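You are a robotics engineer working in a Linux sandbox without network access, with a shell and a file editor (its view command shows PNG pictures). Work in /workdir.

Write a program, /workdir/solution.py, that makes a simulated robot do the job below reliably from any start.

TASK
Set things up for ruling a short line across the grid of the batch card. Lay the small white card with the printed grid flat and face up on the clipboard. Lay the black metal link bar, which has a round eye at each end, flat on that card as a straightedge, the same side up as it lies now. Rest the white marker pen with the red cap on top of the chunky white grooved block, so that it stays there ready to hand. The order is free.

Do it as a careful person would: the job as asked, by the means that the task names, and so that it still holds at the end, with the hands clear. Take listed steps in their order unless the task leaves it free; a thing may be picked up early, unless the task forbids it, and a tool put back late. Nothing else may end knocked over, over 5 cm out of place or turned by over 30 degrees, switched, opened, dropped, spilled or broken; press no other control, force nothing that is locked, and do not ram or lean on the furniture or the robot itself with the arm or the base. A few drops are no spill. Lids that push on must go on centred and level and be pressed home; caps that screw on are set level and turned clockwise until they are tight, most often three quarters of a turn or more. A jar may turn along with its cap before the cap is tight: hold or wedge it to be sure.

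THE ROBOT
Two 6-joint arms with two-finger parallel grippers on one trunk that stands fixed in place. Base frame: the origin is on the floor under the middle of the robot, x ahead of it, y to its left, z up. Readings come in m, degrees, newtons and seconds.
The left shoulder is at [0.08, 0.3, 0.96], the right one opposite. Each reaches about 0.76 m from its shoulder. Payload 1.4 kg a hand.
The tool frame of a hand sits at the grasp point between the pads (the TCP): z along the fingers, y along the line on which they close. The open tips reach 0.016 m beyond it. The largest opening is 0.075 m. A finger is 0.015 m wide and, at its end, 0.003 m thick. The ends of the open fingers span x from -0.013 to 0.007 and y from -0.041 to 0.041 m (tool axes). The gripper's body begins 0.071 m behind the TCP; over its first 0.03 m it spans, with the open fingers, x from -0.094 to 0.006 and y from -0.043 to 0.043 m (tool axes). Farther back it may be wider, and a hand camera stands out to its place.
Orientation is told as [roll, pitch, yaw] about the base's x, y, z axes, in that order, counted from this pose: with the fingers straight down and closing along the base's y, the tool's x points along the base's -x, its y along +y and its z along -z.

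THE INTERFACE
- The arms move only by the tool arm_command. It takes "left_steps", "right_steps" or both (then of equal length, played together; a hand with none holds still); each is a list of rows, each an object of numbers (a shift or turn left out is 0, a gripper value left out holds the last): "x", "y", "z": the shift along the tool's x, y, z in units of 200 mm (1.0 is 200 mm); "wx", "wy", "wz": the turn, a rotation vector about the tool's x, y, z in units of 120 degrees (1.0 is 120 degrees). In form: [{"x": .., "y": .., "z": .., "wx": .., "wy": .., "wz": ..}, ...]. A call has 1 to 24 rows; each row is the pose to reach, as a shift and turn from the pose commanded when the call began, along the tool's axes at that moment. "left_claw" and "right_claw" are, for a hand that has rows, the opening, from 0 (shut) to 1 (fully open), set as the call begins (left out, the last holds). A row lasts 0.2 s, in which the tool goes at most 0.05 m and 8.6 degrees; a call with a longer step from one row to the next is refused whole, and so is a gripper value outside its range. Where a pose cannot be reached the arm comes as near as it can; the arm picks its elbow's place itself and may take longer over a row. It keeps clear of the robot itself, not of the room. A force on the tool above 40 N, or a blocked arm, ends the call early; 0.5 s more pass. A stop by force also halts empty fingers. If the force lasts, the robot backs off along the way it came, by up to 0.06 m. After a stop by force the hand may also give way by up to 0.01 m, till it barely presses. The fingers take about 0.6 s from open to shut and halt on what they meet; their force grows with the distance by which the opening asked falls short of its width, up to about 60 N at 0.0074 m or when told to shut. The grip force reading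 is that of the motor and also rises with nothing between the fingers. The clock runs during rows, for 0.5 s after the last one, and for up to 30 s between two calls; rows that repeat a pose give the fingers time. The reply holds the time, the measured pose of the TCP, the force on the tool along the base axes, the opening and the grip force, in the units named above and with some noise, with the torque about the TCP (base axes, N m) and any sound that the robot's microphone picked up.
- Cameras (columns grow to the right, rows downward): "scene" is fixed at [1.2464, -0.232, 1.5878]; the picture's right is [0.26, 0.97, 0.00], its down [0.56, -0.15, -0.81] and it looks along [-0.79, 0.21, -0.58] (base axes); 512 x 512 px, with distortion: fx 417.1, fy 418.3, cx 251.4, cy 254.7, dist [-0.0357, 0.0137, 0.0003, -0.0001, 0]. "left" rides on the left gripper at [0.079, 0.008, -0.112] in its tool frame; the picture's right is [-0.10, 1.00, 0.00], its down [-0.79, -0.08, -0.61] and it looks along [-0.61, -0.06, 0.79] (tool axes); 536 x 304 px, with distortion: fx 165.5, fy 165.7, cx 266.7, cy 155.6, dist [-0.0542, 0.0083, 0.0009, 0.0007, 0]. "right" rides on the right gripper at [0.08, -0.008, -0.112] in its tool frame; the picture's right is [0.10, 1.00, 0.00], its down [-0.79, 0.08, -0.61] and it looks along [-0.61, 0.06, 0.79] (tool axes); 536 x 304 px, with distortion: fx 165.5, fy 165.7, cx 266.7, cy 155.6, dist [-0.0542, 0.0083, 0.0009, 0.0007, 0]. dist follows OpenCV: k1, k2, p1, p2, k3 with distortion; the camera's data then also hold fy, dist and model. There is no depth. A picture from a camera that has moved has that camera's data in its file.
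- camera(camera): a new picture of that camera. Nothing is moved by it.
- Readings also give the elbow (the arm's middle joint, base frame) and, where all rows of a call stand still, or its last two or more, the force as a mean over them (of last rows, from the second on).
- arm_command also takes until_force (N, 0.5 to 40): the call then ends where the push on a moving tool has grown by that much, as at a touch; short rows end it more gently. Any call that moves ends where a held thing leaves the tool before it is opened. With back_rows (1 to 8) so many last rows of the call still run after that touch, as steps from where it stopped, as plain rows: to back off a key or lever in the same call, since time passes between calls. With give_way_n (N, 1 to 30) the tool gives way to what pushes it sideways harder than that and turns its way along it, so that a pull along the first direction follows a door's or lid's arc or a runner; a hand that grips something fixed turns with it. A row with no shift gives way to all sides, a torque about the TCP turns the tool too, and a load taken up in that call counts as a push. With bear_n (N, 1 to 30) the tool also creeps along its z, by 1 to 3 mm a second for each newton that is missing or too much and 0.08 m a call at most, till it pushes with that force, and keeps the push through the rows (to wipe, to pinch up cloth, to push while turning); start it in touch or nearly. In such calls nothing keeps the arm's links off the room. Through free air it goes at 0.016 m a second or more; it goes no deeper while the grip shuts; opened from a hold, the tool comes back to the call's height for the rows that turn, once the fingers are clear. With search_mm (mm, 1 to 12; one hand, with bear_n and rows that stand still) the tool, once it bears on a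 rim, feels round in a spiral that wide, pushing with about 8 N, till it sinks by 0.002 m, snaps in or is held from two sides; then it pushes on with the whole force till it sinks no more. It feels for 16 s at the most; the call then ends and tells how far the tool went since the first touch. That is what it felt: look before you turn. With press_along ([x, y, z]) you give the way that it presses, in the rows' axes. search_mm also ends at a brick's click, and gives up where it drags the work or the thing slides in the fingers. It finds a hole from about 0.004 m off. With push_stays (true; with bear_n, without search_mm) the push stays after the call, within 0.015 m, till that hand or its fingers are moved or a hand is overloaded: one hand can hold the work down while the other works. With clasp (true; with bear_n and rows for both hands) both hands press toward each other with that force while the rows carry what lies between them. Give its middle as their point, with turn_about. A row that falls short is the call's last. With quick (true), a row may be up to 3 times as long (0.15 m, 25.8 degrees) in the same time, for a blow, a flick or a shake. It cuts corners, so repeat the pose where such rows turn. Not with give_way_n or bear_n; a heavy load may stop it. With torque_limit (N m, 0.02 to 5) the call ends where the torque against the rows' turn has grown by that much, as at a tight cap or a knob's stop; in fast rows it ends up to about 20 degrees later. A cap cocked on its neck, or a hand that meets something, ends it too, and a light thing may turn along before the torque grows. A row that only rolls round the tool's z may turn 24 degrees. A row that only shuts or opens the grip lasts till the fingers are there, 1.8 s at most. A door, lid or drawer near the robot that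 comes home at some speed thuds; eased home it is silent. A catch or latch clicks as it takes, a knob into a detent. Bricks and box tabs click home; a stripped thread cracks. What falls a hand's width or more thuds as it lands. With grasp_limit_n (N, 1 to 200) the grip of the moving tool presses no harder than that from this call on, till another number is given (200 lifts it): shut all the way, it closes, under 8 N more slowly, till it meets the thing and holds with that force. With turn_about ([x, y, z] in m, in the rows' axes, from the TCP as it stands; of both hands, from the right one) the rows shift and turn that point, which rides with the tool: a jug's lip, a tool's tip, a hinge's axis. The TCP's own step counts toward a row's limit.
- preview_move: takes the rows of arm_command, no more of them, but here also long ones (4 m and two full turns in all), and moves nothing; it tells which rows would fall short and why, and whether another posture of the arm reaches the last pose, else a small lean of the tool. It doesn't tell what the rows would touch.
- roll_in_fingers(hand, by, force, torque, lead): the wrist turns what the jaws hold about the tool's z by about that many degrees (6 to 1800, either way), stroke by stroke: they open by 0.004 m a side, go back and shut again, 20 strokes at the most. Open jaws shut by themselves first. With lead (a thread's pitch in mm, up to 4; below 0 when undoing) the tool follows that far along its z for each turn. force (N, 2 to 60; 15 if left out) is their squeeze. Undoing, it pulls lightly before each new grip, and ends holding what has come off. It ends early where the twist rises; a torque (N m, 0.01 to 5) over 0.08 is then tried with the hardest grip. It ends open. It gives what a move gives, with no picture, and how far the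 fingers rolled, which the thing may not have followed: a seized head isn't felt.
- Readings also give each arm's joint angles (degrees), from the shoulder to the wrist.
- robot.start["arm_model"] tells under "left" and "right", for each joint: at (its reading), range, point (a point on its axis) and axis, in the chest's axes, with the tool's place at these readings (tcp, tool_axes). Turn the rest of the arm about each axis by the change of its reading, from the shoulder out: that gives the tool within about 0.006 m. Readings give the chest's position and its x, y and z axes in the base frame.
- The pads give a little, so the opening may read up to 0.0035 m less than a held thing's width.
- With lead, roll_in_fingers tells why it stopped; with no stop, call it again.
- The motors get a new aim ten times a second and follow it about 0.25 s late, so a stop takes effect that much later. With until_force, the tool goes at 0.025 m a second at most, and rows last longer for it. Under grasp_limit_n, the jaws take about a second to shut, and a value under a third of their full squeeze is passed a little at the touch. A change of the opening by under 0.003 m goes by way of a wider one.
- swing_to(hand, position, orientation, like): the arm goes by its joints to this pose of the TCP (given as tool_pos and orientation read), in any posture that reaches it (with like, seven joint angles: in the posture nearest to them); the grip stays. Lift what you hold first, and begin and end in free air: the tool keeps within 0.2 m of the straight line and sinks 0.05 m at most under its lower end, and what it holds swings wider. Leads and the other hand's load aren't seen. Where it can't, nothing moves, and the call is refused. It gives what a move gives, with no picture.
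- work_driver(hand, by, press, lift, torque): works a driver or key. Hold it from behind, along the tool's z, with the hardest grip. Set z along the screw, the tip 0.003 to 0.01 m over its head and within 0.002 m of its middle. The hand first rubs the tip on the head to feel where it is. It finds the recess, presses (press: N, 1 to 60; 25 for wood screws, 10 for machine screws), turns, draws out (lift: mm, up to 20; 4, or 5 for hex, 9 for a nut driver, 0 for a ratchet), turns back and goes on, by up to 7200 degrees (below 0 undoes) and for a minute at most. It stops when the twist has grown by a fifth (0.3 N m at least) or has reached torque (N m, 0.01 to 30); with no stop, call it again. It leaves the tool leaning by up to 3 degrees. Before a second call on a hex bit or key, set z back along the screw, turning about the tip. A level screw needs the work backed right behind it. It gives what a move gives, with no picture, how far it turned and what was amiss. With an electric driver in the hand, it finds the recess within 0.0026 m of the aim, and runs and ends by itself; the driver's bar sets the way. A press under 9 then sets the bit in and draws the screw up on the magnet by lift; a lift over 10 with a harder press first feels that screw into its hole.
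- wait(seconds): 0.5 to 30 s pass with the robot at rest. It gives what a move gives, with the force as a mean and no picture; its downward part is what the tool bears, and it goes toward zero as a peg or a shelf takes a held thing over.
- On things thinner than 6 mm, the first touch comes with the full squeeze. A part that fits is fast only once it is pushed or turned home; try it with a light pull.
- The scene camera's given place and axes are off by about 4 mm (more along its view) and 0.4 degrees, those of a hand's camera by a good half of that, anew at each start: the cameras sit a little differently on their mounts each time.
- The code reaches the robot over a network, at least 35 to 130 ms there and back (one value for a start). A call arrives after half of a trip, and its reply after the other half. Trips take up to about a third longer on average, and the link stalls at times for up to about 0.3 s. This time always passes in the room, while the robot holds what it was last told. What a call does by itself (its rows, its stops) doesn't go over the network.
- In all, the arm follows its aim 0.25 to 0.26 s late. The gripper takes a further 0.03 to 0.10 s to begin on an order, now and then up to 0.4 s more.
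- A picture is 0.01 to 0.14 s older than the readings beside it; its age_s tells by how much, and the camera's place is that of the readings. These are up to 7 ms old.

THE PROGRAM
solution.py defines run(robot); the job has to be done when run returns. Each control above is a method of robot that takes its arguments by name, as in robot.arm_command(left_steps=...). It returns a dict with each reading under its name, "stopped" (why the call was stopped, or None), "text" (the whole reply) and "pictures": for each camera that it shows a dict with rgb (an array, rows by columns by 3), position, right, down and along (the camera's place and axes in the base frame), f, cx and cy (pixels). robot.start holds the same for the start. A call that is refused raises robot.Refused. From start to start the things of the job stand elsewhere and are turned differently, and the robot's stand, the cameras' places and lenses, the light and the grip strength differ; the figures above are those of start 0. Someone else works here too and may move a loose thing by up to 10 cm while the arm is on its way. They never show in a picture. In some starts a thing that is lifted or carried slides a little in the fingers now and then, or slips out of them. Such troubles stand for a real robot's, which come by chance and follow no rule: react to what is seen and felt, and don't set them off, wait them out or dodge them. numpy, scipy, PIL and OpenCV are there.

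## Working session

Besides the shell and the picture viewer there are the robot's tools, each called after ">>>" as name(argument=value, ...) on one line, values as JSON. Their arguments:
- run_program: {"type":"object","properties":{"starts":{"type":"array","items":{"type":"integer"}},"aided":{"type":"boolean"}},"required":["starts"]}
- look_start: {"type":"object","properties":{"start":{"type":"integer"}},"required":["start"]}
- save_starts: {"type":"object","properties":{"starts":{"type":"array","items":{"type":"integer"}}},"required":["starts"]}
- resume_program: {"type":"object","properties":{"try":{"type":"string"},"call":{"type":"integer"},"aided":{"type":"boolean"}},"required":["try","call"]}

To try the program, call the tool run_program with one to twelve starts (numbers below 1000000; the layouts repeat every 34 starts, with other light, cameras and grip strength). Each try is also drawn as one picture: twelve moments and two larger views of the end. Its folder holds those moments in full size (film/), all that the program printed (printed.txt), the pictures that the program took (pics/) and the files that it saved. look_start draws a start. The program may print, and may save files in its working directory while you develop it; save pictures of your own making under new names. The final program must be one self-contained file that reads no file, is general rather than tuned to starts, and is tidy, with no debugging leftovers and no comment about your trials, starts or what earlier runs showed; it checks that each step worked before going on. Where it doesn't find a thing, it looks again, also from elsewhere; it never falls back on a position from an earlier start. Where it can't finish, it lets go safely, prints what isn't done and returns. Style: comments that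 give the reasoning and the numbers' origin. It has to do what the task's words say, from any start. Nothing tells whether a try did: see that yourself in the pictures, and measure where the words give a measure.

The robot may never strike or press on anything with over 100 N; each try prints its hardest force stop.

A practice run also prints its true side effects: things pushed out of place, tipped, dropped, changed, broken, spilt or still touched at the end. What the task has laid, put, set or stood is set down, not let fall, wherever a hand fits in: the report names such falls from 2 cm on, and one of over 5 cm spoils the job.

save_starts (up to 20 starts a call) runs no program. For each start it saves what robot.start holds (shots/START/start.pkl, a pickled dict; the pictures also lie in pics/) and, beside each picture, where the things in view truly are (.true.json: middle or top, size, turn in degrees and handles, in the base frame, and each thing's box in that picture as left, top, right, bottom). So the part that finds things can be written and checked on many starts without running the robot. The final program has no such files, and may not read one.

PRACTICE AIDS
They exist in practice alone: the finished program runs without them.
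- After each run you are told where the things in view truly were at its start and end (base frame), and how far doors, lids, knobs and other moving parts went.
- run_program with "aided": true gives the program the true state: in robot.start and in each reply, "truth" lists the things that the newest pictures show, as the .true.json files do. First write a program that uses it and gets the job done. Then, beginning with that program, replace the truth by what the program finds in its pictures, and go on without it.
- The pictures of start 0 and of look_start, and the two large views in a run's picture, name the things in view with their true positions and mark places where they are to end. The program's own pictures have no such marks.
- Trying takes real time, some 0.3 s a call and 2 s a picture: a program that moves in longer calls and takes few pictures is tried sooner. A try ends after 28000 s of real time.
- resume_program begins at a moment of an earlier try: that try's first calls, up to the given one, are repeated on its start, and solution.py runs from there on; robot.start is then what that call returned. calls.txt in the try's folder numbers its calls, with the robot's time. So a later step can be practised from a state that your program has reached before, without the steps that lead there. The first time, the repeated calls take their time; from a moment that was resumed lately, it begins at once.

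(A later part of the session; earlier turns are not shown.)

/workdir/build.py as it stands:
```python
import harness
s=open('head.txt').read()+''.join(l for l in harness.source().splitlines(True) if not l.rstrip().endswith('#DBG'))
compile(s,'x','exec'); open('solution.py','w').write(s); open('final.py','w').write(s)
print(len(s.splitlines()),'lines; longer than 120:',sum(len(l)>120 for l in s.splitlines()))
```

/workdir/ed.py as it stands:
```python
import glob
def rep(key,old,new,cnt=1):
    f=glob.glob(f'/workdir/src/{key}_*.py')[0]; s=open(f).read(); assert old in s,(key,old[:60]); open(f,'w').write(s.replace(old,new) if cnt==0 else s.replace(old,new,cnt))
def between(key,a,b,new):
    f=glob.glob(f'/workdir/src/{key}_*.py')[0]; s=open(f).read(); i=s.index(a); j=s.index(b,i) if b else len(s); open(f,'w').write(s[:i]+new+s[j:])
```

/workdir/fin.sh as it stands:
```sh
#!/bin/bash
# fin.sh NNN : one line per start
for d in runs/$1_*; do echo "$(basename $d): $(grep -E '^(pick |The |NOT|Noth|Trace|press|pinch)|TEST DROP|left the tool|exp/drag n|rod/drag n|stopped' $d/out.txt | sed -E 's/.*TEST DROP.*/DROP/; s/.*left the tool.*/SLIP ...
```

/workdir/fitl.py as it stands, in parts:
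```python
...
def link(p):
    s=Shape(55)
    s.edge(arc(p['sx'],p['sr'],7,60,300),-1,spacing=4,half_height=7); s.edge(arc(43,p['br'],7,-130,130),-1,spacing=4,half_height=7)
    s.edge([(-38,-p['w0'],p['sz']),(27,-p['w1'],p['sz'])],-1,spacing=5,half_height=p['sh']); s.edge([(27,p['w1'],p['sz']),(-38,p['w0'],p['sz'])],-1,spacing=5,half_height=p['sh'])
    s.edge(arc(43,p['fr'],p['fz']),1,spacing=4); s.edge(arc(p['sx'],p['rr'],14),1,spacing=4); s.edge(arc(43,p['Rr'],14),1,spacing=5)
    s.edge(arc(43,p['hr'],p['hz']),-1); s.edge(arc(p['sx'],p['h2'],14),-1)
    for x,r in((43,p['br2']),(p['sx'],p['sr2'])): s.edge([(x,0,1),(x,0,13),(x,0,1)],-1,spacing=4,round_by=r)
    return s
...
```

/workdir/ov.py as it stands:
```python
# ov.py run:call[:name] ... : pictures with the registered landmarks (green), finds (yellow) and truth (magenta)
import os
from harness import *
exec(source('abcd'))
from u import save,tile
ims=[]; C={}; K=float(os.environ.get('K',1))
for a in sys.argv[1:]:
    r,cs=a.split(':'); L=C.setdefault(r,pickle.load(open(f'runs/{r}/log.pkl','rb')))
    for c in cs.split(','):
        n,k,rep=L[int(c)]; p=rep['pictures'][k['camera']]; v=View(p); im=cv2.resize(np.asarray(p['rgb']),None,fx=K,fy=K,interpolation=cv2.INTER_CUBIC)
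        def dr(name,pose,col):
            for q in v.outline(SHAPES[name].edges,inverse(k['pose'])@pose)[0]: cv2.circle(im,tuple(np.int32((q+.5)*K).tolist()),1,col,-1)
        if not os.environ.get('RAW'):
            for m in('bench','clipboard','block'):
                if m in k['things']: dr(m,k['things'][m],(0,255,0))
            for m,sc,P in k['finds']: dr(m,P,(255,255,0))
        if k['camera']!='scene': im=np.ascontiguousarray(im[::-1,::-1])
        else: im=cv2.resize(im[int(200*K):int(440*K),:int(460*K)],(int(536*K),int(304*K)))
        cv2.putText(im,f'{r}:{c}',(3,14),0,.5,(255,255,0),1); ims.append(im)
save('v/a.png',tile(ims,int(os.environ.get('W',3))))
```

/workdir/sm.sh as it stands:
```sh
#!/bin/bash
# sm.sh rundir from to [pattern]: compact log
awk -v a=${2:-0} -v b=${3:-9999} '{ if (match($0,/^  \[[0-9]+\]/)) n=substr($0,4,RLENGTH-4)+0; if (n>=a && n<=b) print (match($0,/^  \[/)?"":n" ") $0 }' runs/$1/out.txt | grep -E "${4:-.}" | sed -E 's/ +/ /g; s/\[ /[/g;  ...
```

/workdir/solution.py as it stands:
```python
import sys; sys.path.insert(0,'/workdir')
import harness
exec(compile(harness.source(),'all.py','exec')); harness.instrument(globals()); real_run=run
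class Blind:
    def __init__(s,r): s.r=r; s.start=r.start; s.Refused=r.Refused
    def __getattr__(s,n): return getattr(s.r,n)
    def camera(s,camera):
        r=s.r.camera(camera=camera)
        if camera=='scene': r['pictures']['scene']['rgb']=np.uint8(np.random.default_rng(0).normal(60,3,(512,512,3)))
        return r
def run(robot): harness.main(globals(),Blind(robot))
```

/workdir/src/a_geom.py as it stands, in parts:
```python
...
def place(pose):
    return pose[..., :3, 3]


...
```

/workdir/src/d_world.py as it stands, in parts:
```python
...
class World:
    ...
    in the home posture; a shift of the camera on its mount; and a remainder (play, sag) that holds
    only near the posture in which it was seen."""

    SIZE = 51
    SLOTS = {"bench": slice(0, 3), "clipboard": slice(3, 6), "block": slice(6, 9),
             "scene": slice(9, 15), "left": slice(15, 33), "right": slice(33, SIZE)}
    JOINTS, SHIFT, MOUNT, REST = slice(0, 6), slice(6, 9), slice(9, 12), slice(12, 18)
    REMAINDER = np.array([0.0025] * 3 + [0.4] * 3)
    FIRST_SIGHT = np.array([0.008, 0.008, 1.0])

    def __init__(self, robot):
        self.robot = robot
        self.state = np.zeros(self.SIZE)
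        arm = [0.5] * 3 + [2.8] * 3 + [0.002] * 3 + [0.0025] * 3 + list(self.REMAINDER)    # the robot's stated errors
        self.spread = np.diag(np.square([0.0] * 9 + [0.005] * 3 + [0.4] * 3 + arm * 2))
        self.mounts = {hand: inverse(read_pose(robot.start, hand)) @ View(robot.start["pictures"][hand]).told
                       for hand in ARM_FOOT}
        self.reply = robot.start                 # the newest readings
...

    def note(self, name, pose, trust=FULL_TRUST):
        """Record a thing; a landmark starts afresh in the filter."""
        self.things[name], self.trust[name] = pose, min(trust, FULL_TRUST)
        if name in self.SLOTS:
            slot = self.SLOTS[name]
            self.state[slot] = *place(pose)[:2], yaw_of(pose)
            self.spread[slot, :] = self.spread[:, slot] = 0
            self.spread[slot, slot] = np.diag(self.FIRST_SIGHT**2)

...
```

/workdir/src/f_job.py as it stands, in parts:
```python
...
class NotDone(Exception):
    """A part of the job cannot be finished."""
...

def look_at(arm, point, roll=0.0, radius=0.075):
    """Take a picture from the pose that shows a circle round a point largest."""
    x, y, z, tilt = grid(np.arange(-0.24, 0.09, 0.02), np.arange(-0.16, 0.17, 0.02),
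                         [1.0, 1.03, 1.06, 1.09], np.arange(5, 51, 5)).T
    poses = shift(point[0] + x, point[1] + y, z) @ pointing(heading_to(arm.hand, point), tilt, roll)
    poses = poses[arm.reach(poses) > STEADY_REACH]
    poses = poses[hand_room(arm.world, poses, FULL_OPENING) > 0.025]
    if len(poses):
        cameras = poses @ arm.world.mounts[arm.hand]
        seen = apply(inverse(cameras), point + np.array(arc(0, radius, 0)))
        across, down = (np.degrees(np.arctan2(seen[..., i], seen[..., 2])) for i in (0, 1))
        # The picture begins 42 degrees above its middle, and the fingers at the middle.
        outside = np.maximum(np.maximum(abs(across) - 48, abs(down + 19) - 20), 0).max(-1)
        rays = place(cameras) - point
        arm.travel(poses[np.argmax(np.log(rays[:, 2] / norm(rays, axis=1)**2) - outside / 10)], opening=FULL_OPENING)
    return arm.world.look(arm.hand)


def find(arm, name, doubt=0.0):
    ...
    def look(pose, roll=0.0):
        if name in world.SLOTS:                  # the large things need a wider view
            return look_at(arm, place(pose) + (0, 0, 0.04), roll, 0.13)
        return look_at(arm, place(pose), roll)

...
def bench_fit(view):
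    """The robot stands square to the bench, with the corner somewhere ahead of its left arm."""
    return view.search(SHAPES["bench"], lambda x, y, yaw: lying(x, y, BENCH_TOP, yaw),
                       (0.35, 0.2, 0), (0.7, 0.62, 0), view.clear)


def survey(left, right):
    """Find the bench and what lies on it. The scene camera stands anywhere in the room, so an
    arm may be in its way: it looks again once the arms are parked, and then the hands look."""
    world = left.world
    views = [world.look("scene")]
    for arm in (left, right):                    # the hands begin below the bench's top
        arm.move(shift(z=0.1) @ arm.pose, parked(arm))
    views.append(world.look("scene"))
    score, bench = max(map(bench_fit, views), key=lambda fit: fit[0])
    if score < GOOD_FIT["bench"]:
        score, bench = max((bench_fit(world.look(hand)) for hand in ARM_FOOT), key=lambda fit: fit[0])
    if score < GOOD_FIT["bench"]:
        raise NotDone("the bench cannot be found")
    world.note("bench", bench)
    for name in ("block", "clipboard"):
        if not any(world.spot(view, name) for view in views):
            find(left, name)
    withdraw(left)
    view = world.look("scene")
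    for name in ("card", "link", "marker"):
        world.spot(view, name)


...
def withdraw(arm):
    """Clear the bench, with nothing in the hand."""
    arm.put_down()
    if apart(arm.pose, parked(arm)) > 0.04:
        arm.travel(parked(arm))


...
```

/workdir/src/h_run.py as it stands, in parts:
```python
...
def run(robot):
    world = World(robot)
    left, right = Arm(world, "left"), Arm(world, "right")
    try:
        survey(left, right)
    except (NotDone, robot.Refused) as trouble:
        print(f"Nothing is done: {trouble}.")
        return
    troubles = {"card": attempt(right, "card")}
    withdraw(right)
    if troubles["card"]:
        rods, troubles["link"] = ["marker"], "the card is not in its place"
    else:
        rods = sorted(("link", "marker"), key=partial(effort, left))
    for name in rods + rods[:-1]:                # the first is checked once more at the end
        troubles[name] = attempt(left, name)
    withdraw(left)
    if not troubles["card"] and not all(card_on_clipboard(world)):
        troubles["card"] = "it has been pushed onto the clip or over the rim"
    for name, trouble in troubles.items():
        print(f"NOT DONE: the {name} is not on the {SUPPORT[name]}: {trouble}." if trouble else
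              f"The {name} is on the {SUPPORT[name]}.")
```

```bash
cd /workdir && for s in 1127 1144 1133 1134 1135 1142; do echo $s $(./sm.sh 054_start$s 0 45 'spot block|look left' | grep -v '^[0-9]* spot block NO -\?0.[012]' | sed -E 's/.*look left fit /|/; s/^[0-9]+ spot block //; s/\[[^]]*\] -?[0-9]+ err//' | head -24 | tr '\n' ' '); done;  W=3 python ov.py 054_start1127:12,15,24 054_start1144:12,15,24
```

```text
1127 |0.00 |0.45 NO 0.53 [-80 78] -36 |0.48 NO 0.46 [-109 -550] 177 |0.45 NO 0.41 [-164 -60] -153 |0.27 NO 0.40 [133 -375] -20 |0.18 NO 0.43 [-75 -309] 82 |0.13 NO 0.54 [-11 -173] 99
1144 |0.00 |0.45 NO 0.46 [-96 93] -57 |0.41 NO 0.46 [-13 -415] -94 |0.34 NO 0.47 [42 3] -145 |0.55 NO 0.55 [58 63] 15 |0.21 NO 0.50 [-56 -216] -178 |0.31 NO 0.47 [48 4] -144
1133 |0.00 |0.73 NO 0.59 [59 -171] 6 |0.59 ok 0.74 [-1 -4] -1 |0.55 ok 0.74 [-1 -3] -1 |0.67 |0.62
1134 |0.00 |0.72 NO 0.50 [-3 -1] -1 |0.67 NO 0.63 [1 -2] -0 |0.58 NO 0.61 [0 -1] 0 |0.62 ok 0.69 [1 -0] 1 |0.56 ok 0.72 [1 -2] 0 |0.63 |0.55
1135 |0.00 |0.73 NO 0.49 [5 4] -0 |0.67 ok 0.75 [7 3] 1 |0.56 ok 0.74 [5 4] 1 |0.62 |0.59
1142 |0.00 |0.60 NO 0.50 [23 -35] 171 |0.49 NO 0.43 [-116 -476] 82 |0.56 NO 0.44 [99 -118] -57 |0.60 NO 0.47 [-48 15] 89 |0.41 NO 0.46 [13 -7] -2 |0.48 NO 0.59 [14 -6] -2 |0.51 ok 0.72 [11 -3] -2 |0.54 |0.55 |0.55Traceback (most recent call last):
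  File "/workdir/ov.py", line 10, in <module>
    n,k,rep=L[int(c)]; p=rep['pictures'][k['camera']]; v=View(p); im=cv2.resize(np.asarray(p['rgb']),None,fx=K,fy=K,interpolation=cv2.INTER_CUBIC)
                                         ~^^^^^^^^^^
KeyError: 'camera'
```

View /workdir/v/a.png

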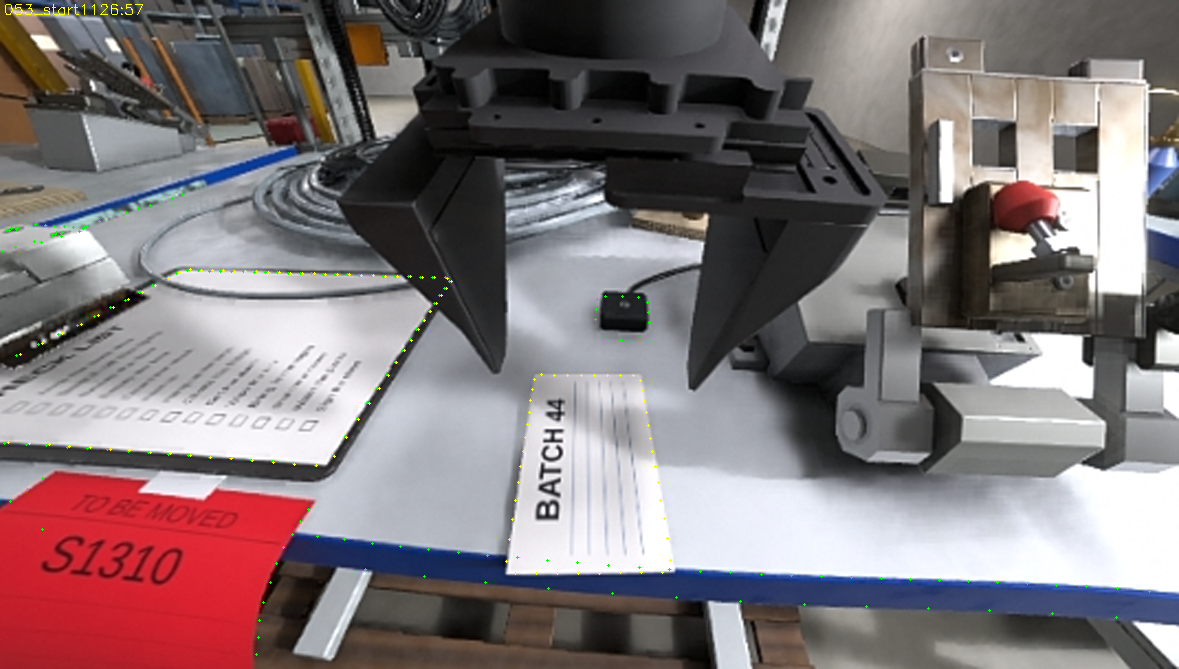

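```bash
cd /workdir && python - <<'EOF'
from ed import *
rep('d','''    def note(self, name, pose, trust=FULL_TRUST):
        """Record a thing; a landmark starts afresh in the filter."""''','''    def note(self, name, pose, trust=FULL_TRUST, error=0.008):
        """Record a thing; a landmark starts afresh in the filter, with this error and one degree."""''')
rep('d','''np.diag(self.FIRST_SIGHT**2)''','''np.diag([error**2, error**2, 1.0])''')
rep('d','''    FIRST_SIGHT = np.array([0.008, 0.008, 1.0])
''','')
between('f','    score, bench = max(map(bench_fit','    for name in ("block", "clipboard")','''    score, bench = max(map(bench_fit, views), key=lambda fit: fit[0])
    if score >= GOOD_FIT["bench"]:
        world.note("bench", bench)
    else:
        score, bench = max((bench_fit(world.look(hand)) for hand in ARM_FOOT), key=lambda fit: fit[0])
        if score < GOOD_FIT["bench"]:
            raise NotDone("the bench cannot be found")
        world.note("bench", bench, error=0.04)   # the hands are still some degrees off
''')
rep('f','''def look_at(arm, point, roll=0.0, radius=0.075):
    """Take a picture from the pose that shows a circle round a point largest."""
''','''def look_at(arm, point, roll=0.0, radius=0.075, lowest=1.0):
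    """Take a picture from the pose that shows a circle round a point largest."""
''')
rep('f','''[1.0, 1.03, 1.06, 1.09]''','''np.arange(lowest, 1.1, 0.03)''')
rep('f','''# the large things need a wider view
            return look_at(arm, place(pose) + (0, 0, 0.04), roll, 0.13)''','''# a wider view, from a height that clears the block wherever it is
            return look_at(arm, place(pose) + (0, 0, 0.04), roll, 0.13, 1.03)''')
EOF
grep -n FIRST_SIGHT *.py src/*.py | grep -v '^final\|^solution' | head; ./sm.sh 054_start1142 100 330 'spot link|pick link|TRUE link|take|left the|drag' | cut -c1-130 | head -48
```

```text
e3.py:108:    FIRST_SIGHT = np.array([0.008, 0.008, 1.0])
 [119] 276s carry_card/pinch_card/take/grip n4 [532 -293 909] lead [0 -0 -4] 0 F [-2 0 3] w 1 52 
146 spot link NO 0.25 [714 215 968] -44 err [112 -174] -34
148 spot link NO 0.25 [714 215 968] -44 err [112 -174] -34
151 spot link ok 0.78 [607 390 900] -12 err [5 0] -2
154 spot link ok 0.79 [606 391 900] -11 err [4 1] -1
154 pick link 3 final_places [-9 -0 16] 5 51.0
157 spot link ok 0.52 [628 382 900] -11 err [26 -7] -1
 [164] 380s pick_up/take/grip n4 [604 389 916] lead [-3 1 -13] 1 F [-5 -1 2] w 20 13 
 [166] 385s bring_over/travel/move n16 [632 229 1018] lead [0 0 0] 0 F [4 0 2] w 0 0 stopped in row 9 (left hand): the held thing 
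171 TRUE link=[0.603, 0.316, 0.914] y-18 t172
171 spot link NO 0.57 [744 85 904] 73 err [141 -231] 91 tilt 172 z 0.914
172 spot link, bush down NO 0.25 [656 157 900] -4 err [53 -158] 14 tilt 172 z 0.914
175 spot link, bush down ok 0.83 [606 316 900] -19 err [3 0] -1 tilt 172 z 0.914
175 pick link, bush down 1 final_places [-7 0 17] 0 33.0
178 spot link, bush down ok 0.73 [610 314 900] -19 err [7 -1] -1 tilt 172 z 0.914
 [186] 447s pick_up/take/grip n4 [601 319 922] lead [1 -3 -2] 0 F [2 0 1] w 19 13 
190 TRUE link=[0.633, -0.018, 0.942] y-54 t125
201 TRUE link=[0.656, 0.004, 0.923] y-54 t121
201 spot link, bush down NO 0.65 [750 206 958] -144 err [94 202] -90 tilt 121 z 0.923
202 spot link NO 0.25 [777 203 958] -126 err [121 199] -72 tilt 121 z 0.923
205 spot link, bush down ok 0.85 [663 -2 904] -55 err [7 -6] -1 tilt 121 z 0.923
205 pick link, bush down 7 final_places [-23 -1 17] 10 51.0
208 spot link, bush down NO 0.61 [685 -25 904] -40 err [29 -29] 14 tilt 121 z 0.923
209 spot link, bush down NO 0.25 [558 16 902] -47 err [-97 12] 7 tilt 121 z 0.923
 [221] 533s pick_up/take/grip n4 [654 11 935] lead [0 0 0] 0 F [-3 1 1] w 13 13 stopped in row 3 (left hand): the held thing left 
 [223] 536s pick_up/take/grip n4 [654 12 935] lead [-0 -0 -0] 0 F [5 -2 2] w 13 26 
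227 TRUE link=[0.631, -0.016, 0.928] y-17 t147
238 TRUE link=[0.657, 0.015, 0.921] y-9 t173
238 spot link, bush down ok 0.78 [663 12 904] -8 err [6 -3] 1 tilt 173 z 0.921
238 pick link, bush down 3 final_places [-9 0 16] -5 51.0
241 spot link, bush down ok 0.72 [672 9 904] -12 err [15 -5] -3 tilt 173 z 0.921
 [249] 585s pick_up/take/grip n4 [666 11 928] lead [0 -0 1] 0 F [-4 2 0] w 20 13 
253 TRUE link=[0.622, -0.015, 0.951] y-39 t128
265 TRUE link=[0.638, 0.004, 0.923] y-38 t121
265 spot link, bush down ok 0.64 [645 14 904] -33 err [7 10] 5 tilt 121 z 0.923
265 pick link, bush down 1 final_places [-9 0 15] 0 48.0
268 spot link, bush down NO 0.59 [612 28 904] -36 err [-25 24] 2 tilt 121 z 0.923
269 spot link, bush down NO 0.25 [577 22 903] -4 err [-60 18] 34 tilt 121 z 0.923
 [278] 638s pick_up/take/grip n4 [644 15 934] lead [-0 -1 -0] 0 F [3 -1 1] w 13 13 
282 TRUE link=[0.636, -0.023, 0.945] y-35 t35
294 TRUE link=[0.661, 0.01, 0.914] y-40 t0
294 spot link ok 0.82 [667 8 904] -41 err [6 -1] -1
 [309] 692s pick_up/take/grip n4 [707 304 916] lead [-2 1 -12] 1 F [-3 0 2] w 15 25 
```

>>> run_program(starts=[1127,1144], aided=true)

```text
start 1127: the program ran to its end; ended at 438 s after 192 calls; force stops 0; side effects: none; picture: runs/055_start1127/film.png
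truly, at the start (base frame, m): index card middle [0.515, -0.326, 0.901], turned -84.0 degrees; clipboard middle [0.561, -0.071, 0.91], turned -179.0 degrees; link arm middle [0.616, 0.334, 0.907], turned 5.0 degrees; marker pen middle [0.559, 0.255, 0.909], turned 1.0 degrees; white nest block middle [0.594, 0.166, 0.935], turned 172.0 degrees; near fixture clamp middle [0.537, -0.587, 1.013], turned to 31.0 degrees (shut 0.0, open 95.0); black link arm bush middle [0.659, 0.338, 0.92], slid to 0.0 (shut 0.0, open 0.01); near fixture swing stop middle [0.67, -0.463, 1.043], turned to -90.0 degrees (shut -90.0, open 0.0); red tag middle [0.443, -0.145, 0.879], turned 0.0 degrees; sensor lead middle [0.731, -0.55, 0.931]; round sensor connector middle [0.669, -0.253, 0.907], turned -2.0 degrees; thin grey lead middle [0.744, 0.063, 0.906]
truly, at the end (base frame, m): index card middle [0.531, -0.034, 0.907], turned -34.0 degrees; clipboard middle [0.56, -0.073, 0.91], turned -178.0 degrees; link arm middle [0.542, -0.043, 0.915], turned -34.0 degrees; marker pen middle [0.597, 0.185, 0.969], turned -7.0 degrees; white nest block middle [0.594, 0.166, 0.935], turned 172.0 degrees; red tag middle [0.443, -0.145, 0.879], turned 0.0 degrees; near fixture clamp middle [0.537, -0.587, 1.013], turned to 31.0 degrees (shut 0.0, open 95.0); round sensor connector middle [0.669, -0.253, 0.907], turned -1.0 degrees; black link arm bush middle [0.577, -0.068, 0.927], slid to 0.0 (shut 0.0, open 0.01); near fixture swing stop middle [0.67, -0.463, 1.043], turned to -90.0 degrees (shut -90.0, open 0.0)
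truly, parts that move: near fixture clamp turns from 0 (shut) to 95 (open) degrees: 31 at the start, 31 to 31 on the way, 31 at the end; black link arm bush slides from 0 (shut) to 10 (open) mm: 0 at the start, 0 to 0 on the way, 0 at the end; near fixture swing stop turns from -90 (shut) to 0 (open) degrees: -90 at the start, -90 to -90 on the way, -90 at the end

start 1144: the program ran to its end; ended at 605 s after 271 calls; force stops 0; side effects: none; picture: runs/055_start1144/film.png
truly, at the start (base frame, m): index card middle [0.621, -0.316, 0.901], turned 45.0 degrees; clipboard middle [0.686, -0.013, 0.91], turned 2.0 degrees; link arm middle [0.62, 0.37, 0.907], turned -22.0 degrees; marker pen middle [0.725, 0.33, 0.909], turned -86.0 degrees; white nest block middle [0.695, 0.204, 0.935], turned 0.0 degrees; red tag middle [0.543, -0.095, 0.879], turned 0.0 degrees; black link arm bush middle [0.66, 0.354, 0.92], slid to 0.0 (shut 0.0, open 0.01); near fixture clamp middle [0.637, -0.537, 1.013], turned to 31.0 degrees (shut 0.0, open 95.0); round sensor connector middle [0.785, -0.195, 0.907], turned 9.0 degrees; near fixture swing stop middle [0.77, -0.413, 1.043], turned to -90.0 degrees (shut -90.0, open 0.0)
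truly, at the end (base frame, m): index card middle [0.64, -0.009, 0.906], turned 134.0 degrees; clipboard middle [0.683, -0.015, 0.91], turned 2.0 degrees; link arm middle [0.645, -0.011, 0.914], turned -41.0 degrees; marker pen middle [0.687, 0.183, 0.968], turned 0.0 degrees; white nest block middle [0.695, 0.204, 0.935], turned 0.0 degrees; red tag middle [0.543, -0.095, 0.879], turned 0.0 degrees; near fixture clamp middle [0.637, -0.537, 1.013], turned to 31.0 degrees (shut 0.0, open 95.0)
truly, parts that move: black link arm bush slides from 0 (shut) to 10 (open) mm: 0 at the start, 0 to 0 on the way, 0 at the end; near fixture clamp turns from 0 (shut) to 95 (open) degrees: 31 at the start, 31 to 31 on the way, 31 at the end; near fixture swing stop turns from -90 (shut) to 0 (open) degrees: -90 at the start, -90 to -90 on the way, -90 at the end
```

```bash
cd /workdir && ./fin.sh 055; ./sm.sh 055_start1127 0 330 'pick link|take' | cut -c1-130
```

```text
055_start1127: p P l0f m0f c+ l+ m+ 
055_start1144: p P l3f l3f m10h m11h m11h drag181 m10h drag195 m7h m0f c+ l+ m+ 
 [83] 223s carry_card/pinch_card/take/grip n4 [431 -332 917] lead [-2 0 -10] 2 F [-2 0 4] w 1 51 
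121 pick link 0 final_places [1 0 16] 0 39.0
 [130] 330s pick_up/take/grip n4 [619 339 917] lead [-1 -2 -16] 1 F [-1 2 4] w 39 13 
 [132] 333s pick_up/take/grip n4 [619 342 917] lead [0 -3 -0] 0 F [0 1 0] w 20 17 
 [169] 398s pick_up/take/grip n4 [556 261 919] lead [-1 -2 -14] 1 F [-2 0 3] w 15 12 
```

```bash
cd /workdir && cat > ft.py <<'EOF'
import glob,re,collections,numpy as np
S=collections.defaultdict(list)
for d in sorted(glob.glob('runs/0[345]*')):
    try: T=open(d+'/out.txt').read().split('\n')
    except Exception: continue
    kind=None
    for l in T:
        if 'lead' in l: kind='look' if 'look_at' in l else 'other'
        m=re.match(r' *\[(\d+)\] look (\w+)',l)
        if m: cam=m[2]; call=int(m[1])
        m=re.match(r' *spot link(, bush \w+)? (ok|NO) ([\d.]+) .*err \[([^]]*)\] (-?\d+) tilt (\d+) z ([\d.]+)',l)
        if m and cam=='left' and kind=='look':
            t=int(m[6]); c='flat' if t<20 else '20-75' if t<75 else 'edge' if t<105 else 'lean' if t<140 else 'down'
            good=np.hypot(*map(float,m[4].split()))<25 and abs(int(m[5]))<20
            S[c,(m[1] or ' flat').split()[-1] if good else 'elsewhere',m[2]].append((float(m[3]),d[5:],call))
for k in sorted(S): print(k,len(S[k]),np.median([s[0] for s in S[k]]),len({s[1] for s in S[k]}))
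import pickle; pickle.dump(dict(S),open('v/ft.pkl','wb'))
EOF
python ft.py | paste - - | cut -c1-150
```

```text
('down', 'down', 'ok') 2 0.8049999999999999 1	('down', 'elsewhere', 'NO') 1 0.57 1
('edge', 'down', 'ok') 1 0.74 1	('edge', 'elsewhere', 'NO') 1 0.59 1
('flat', 'elsewhere', 'NO') 11 0.58 6	('flat', 'flat', 'ok') 323 0.82 87
('lean', 'down', 'ok') 2 0.745 1	('lean', 'elsewhere', 'NO') 1 0.65 1
```

```bash
cd /workdir && sed -i "s/kind='look' if 'look_at' in l else 'other'/kind='look' if re.search(r' w 7[2-6]',l) else 'other'/" ft.py && python ft.py | paste - - | cut -c1-150; ls runs/05[034]_*/log.pkl runs/049*/log.pkl | wc -l
```

```text
('20-75', 'down', 'NO') 2 0.615 1	('20-75', 'elsewhere', 'NO') 29 0.62 2
('20-75', 'elsewhere', 'ok') 1 0.71 1	('20-75', 'flat', 'NO') 7 0.63 1
('20-75', 'flat', 'ok') 1 0.72 1	('down', 'down', 'ok') 6 0.775 4
('down', 'elsewhere', 'NO') 1 0.57 1	('down', 'elsewhere', 'ok') 12 0.655 1
('edge', 'down', 'NO') 6 0.655 4	('edge', 'down', 'ok') 14 0.76 6
('edge', 'elsewhere', 'NO') 34 0.62 7	('edge', 'elsewhere', 'ok') 9 0.72 4
('edge', 'flat', 'NO') 1 0.61 1	('edge', 'flat', 'ok') 1 0.56 1
('edge', 'left', 'NO') 3 0.68 2	('edge', 'left', 'ok') 13 0.76 3
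('edge', 'right', 'ok') 1 0.77 1	('flat', 'down', 'NO') 1 0.64 1
('flat', 'elsewhere', 'NO') 45 0.61 12	('flat', 'elsewhere', 'ok') 6 0.73 1
('flat', 'flat', 'NO') 3 0.64 3	('flat', 'flat', 'ok') 444 0.82 106
('flat', 'right', 'NO') 1 0.66 1	('lean', 'down', 'ok') 6 0.745 4
('lean', 'elsewhere', 'NO') 10 0.64 2	
32
```

```bash
cd /workdir && python - <<'EOF'
from ed import *
rep('h','''        print(f"Nothing is done: {trouble}.")
''','''        withdraw(left)
        print(f"NOT DONE: card, link and marker are all where they were: {trouble}.")
''')
EOF
cp -r src v/src_bak4; python build.py && python -m pyflakes solution.py 2>&1 | head; grep -n "DBG\|print(\|open(" solution.py
```

```text
1725 lines; longer than 120: 0
python3.13: No module named pyflakes
1710:        print(f"NOT DONE: card, link and marker are all where they were: {trouble}.")
1724:        print(f"NOT DONE: the {name} is not on the {SUPPORT[name]}: {trouble}." if trouble else
```

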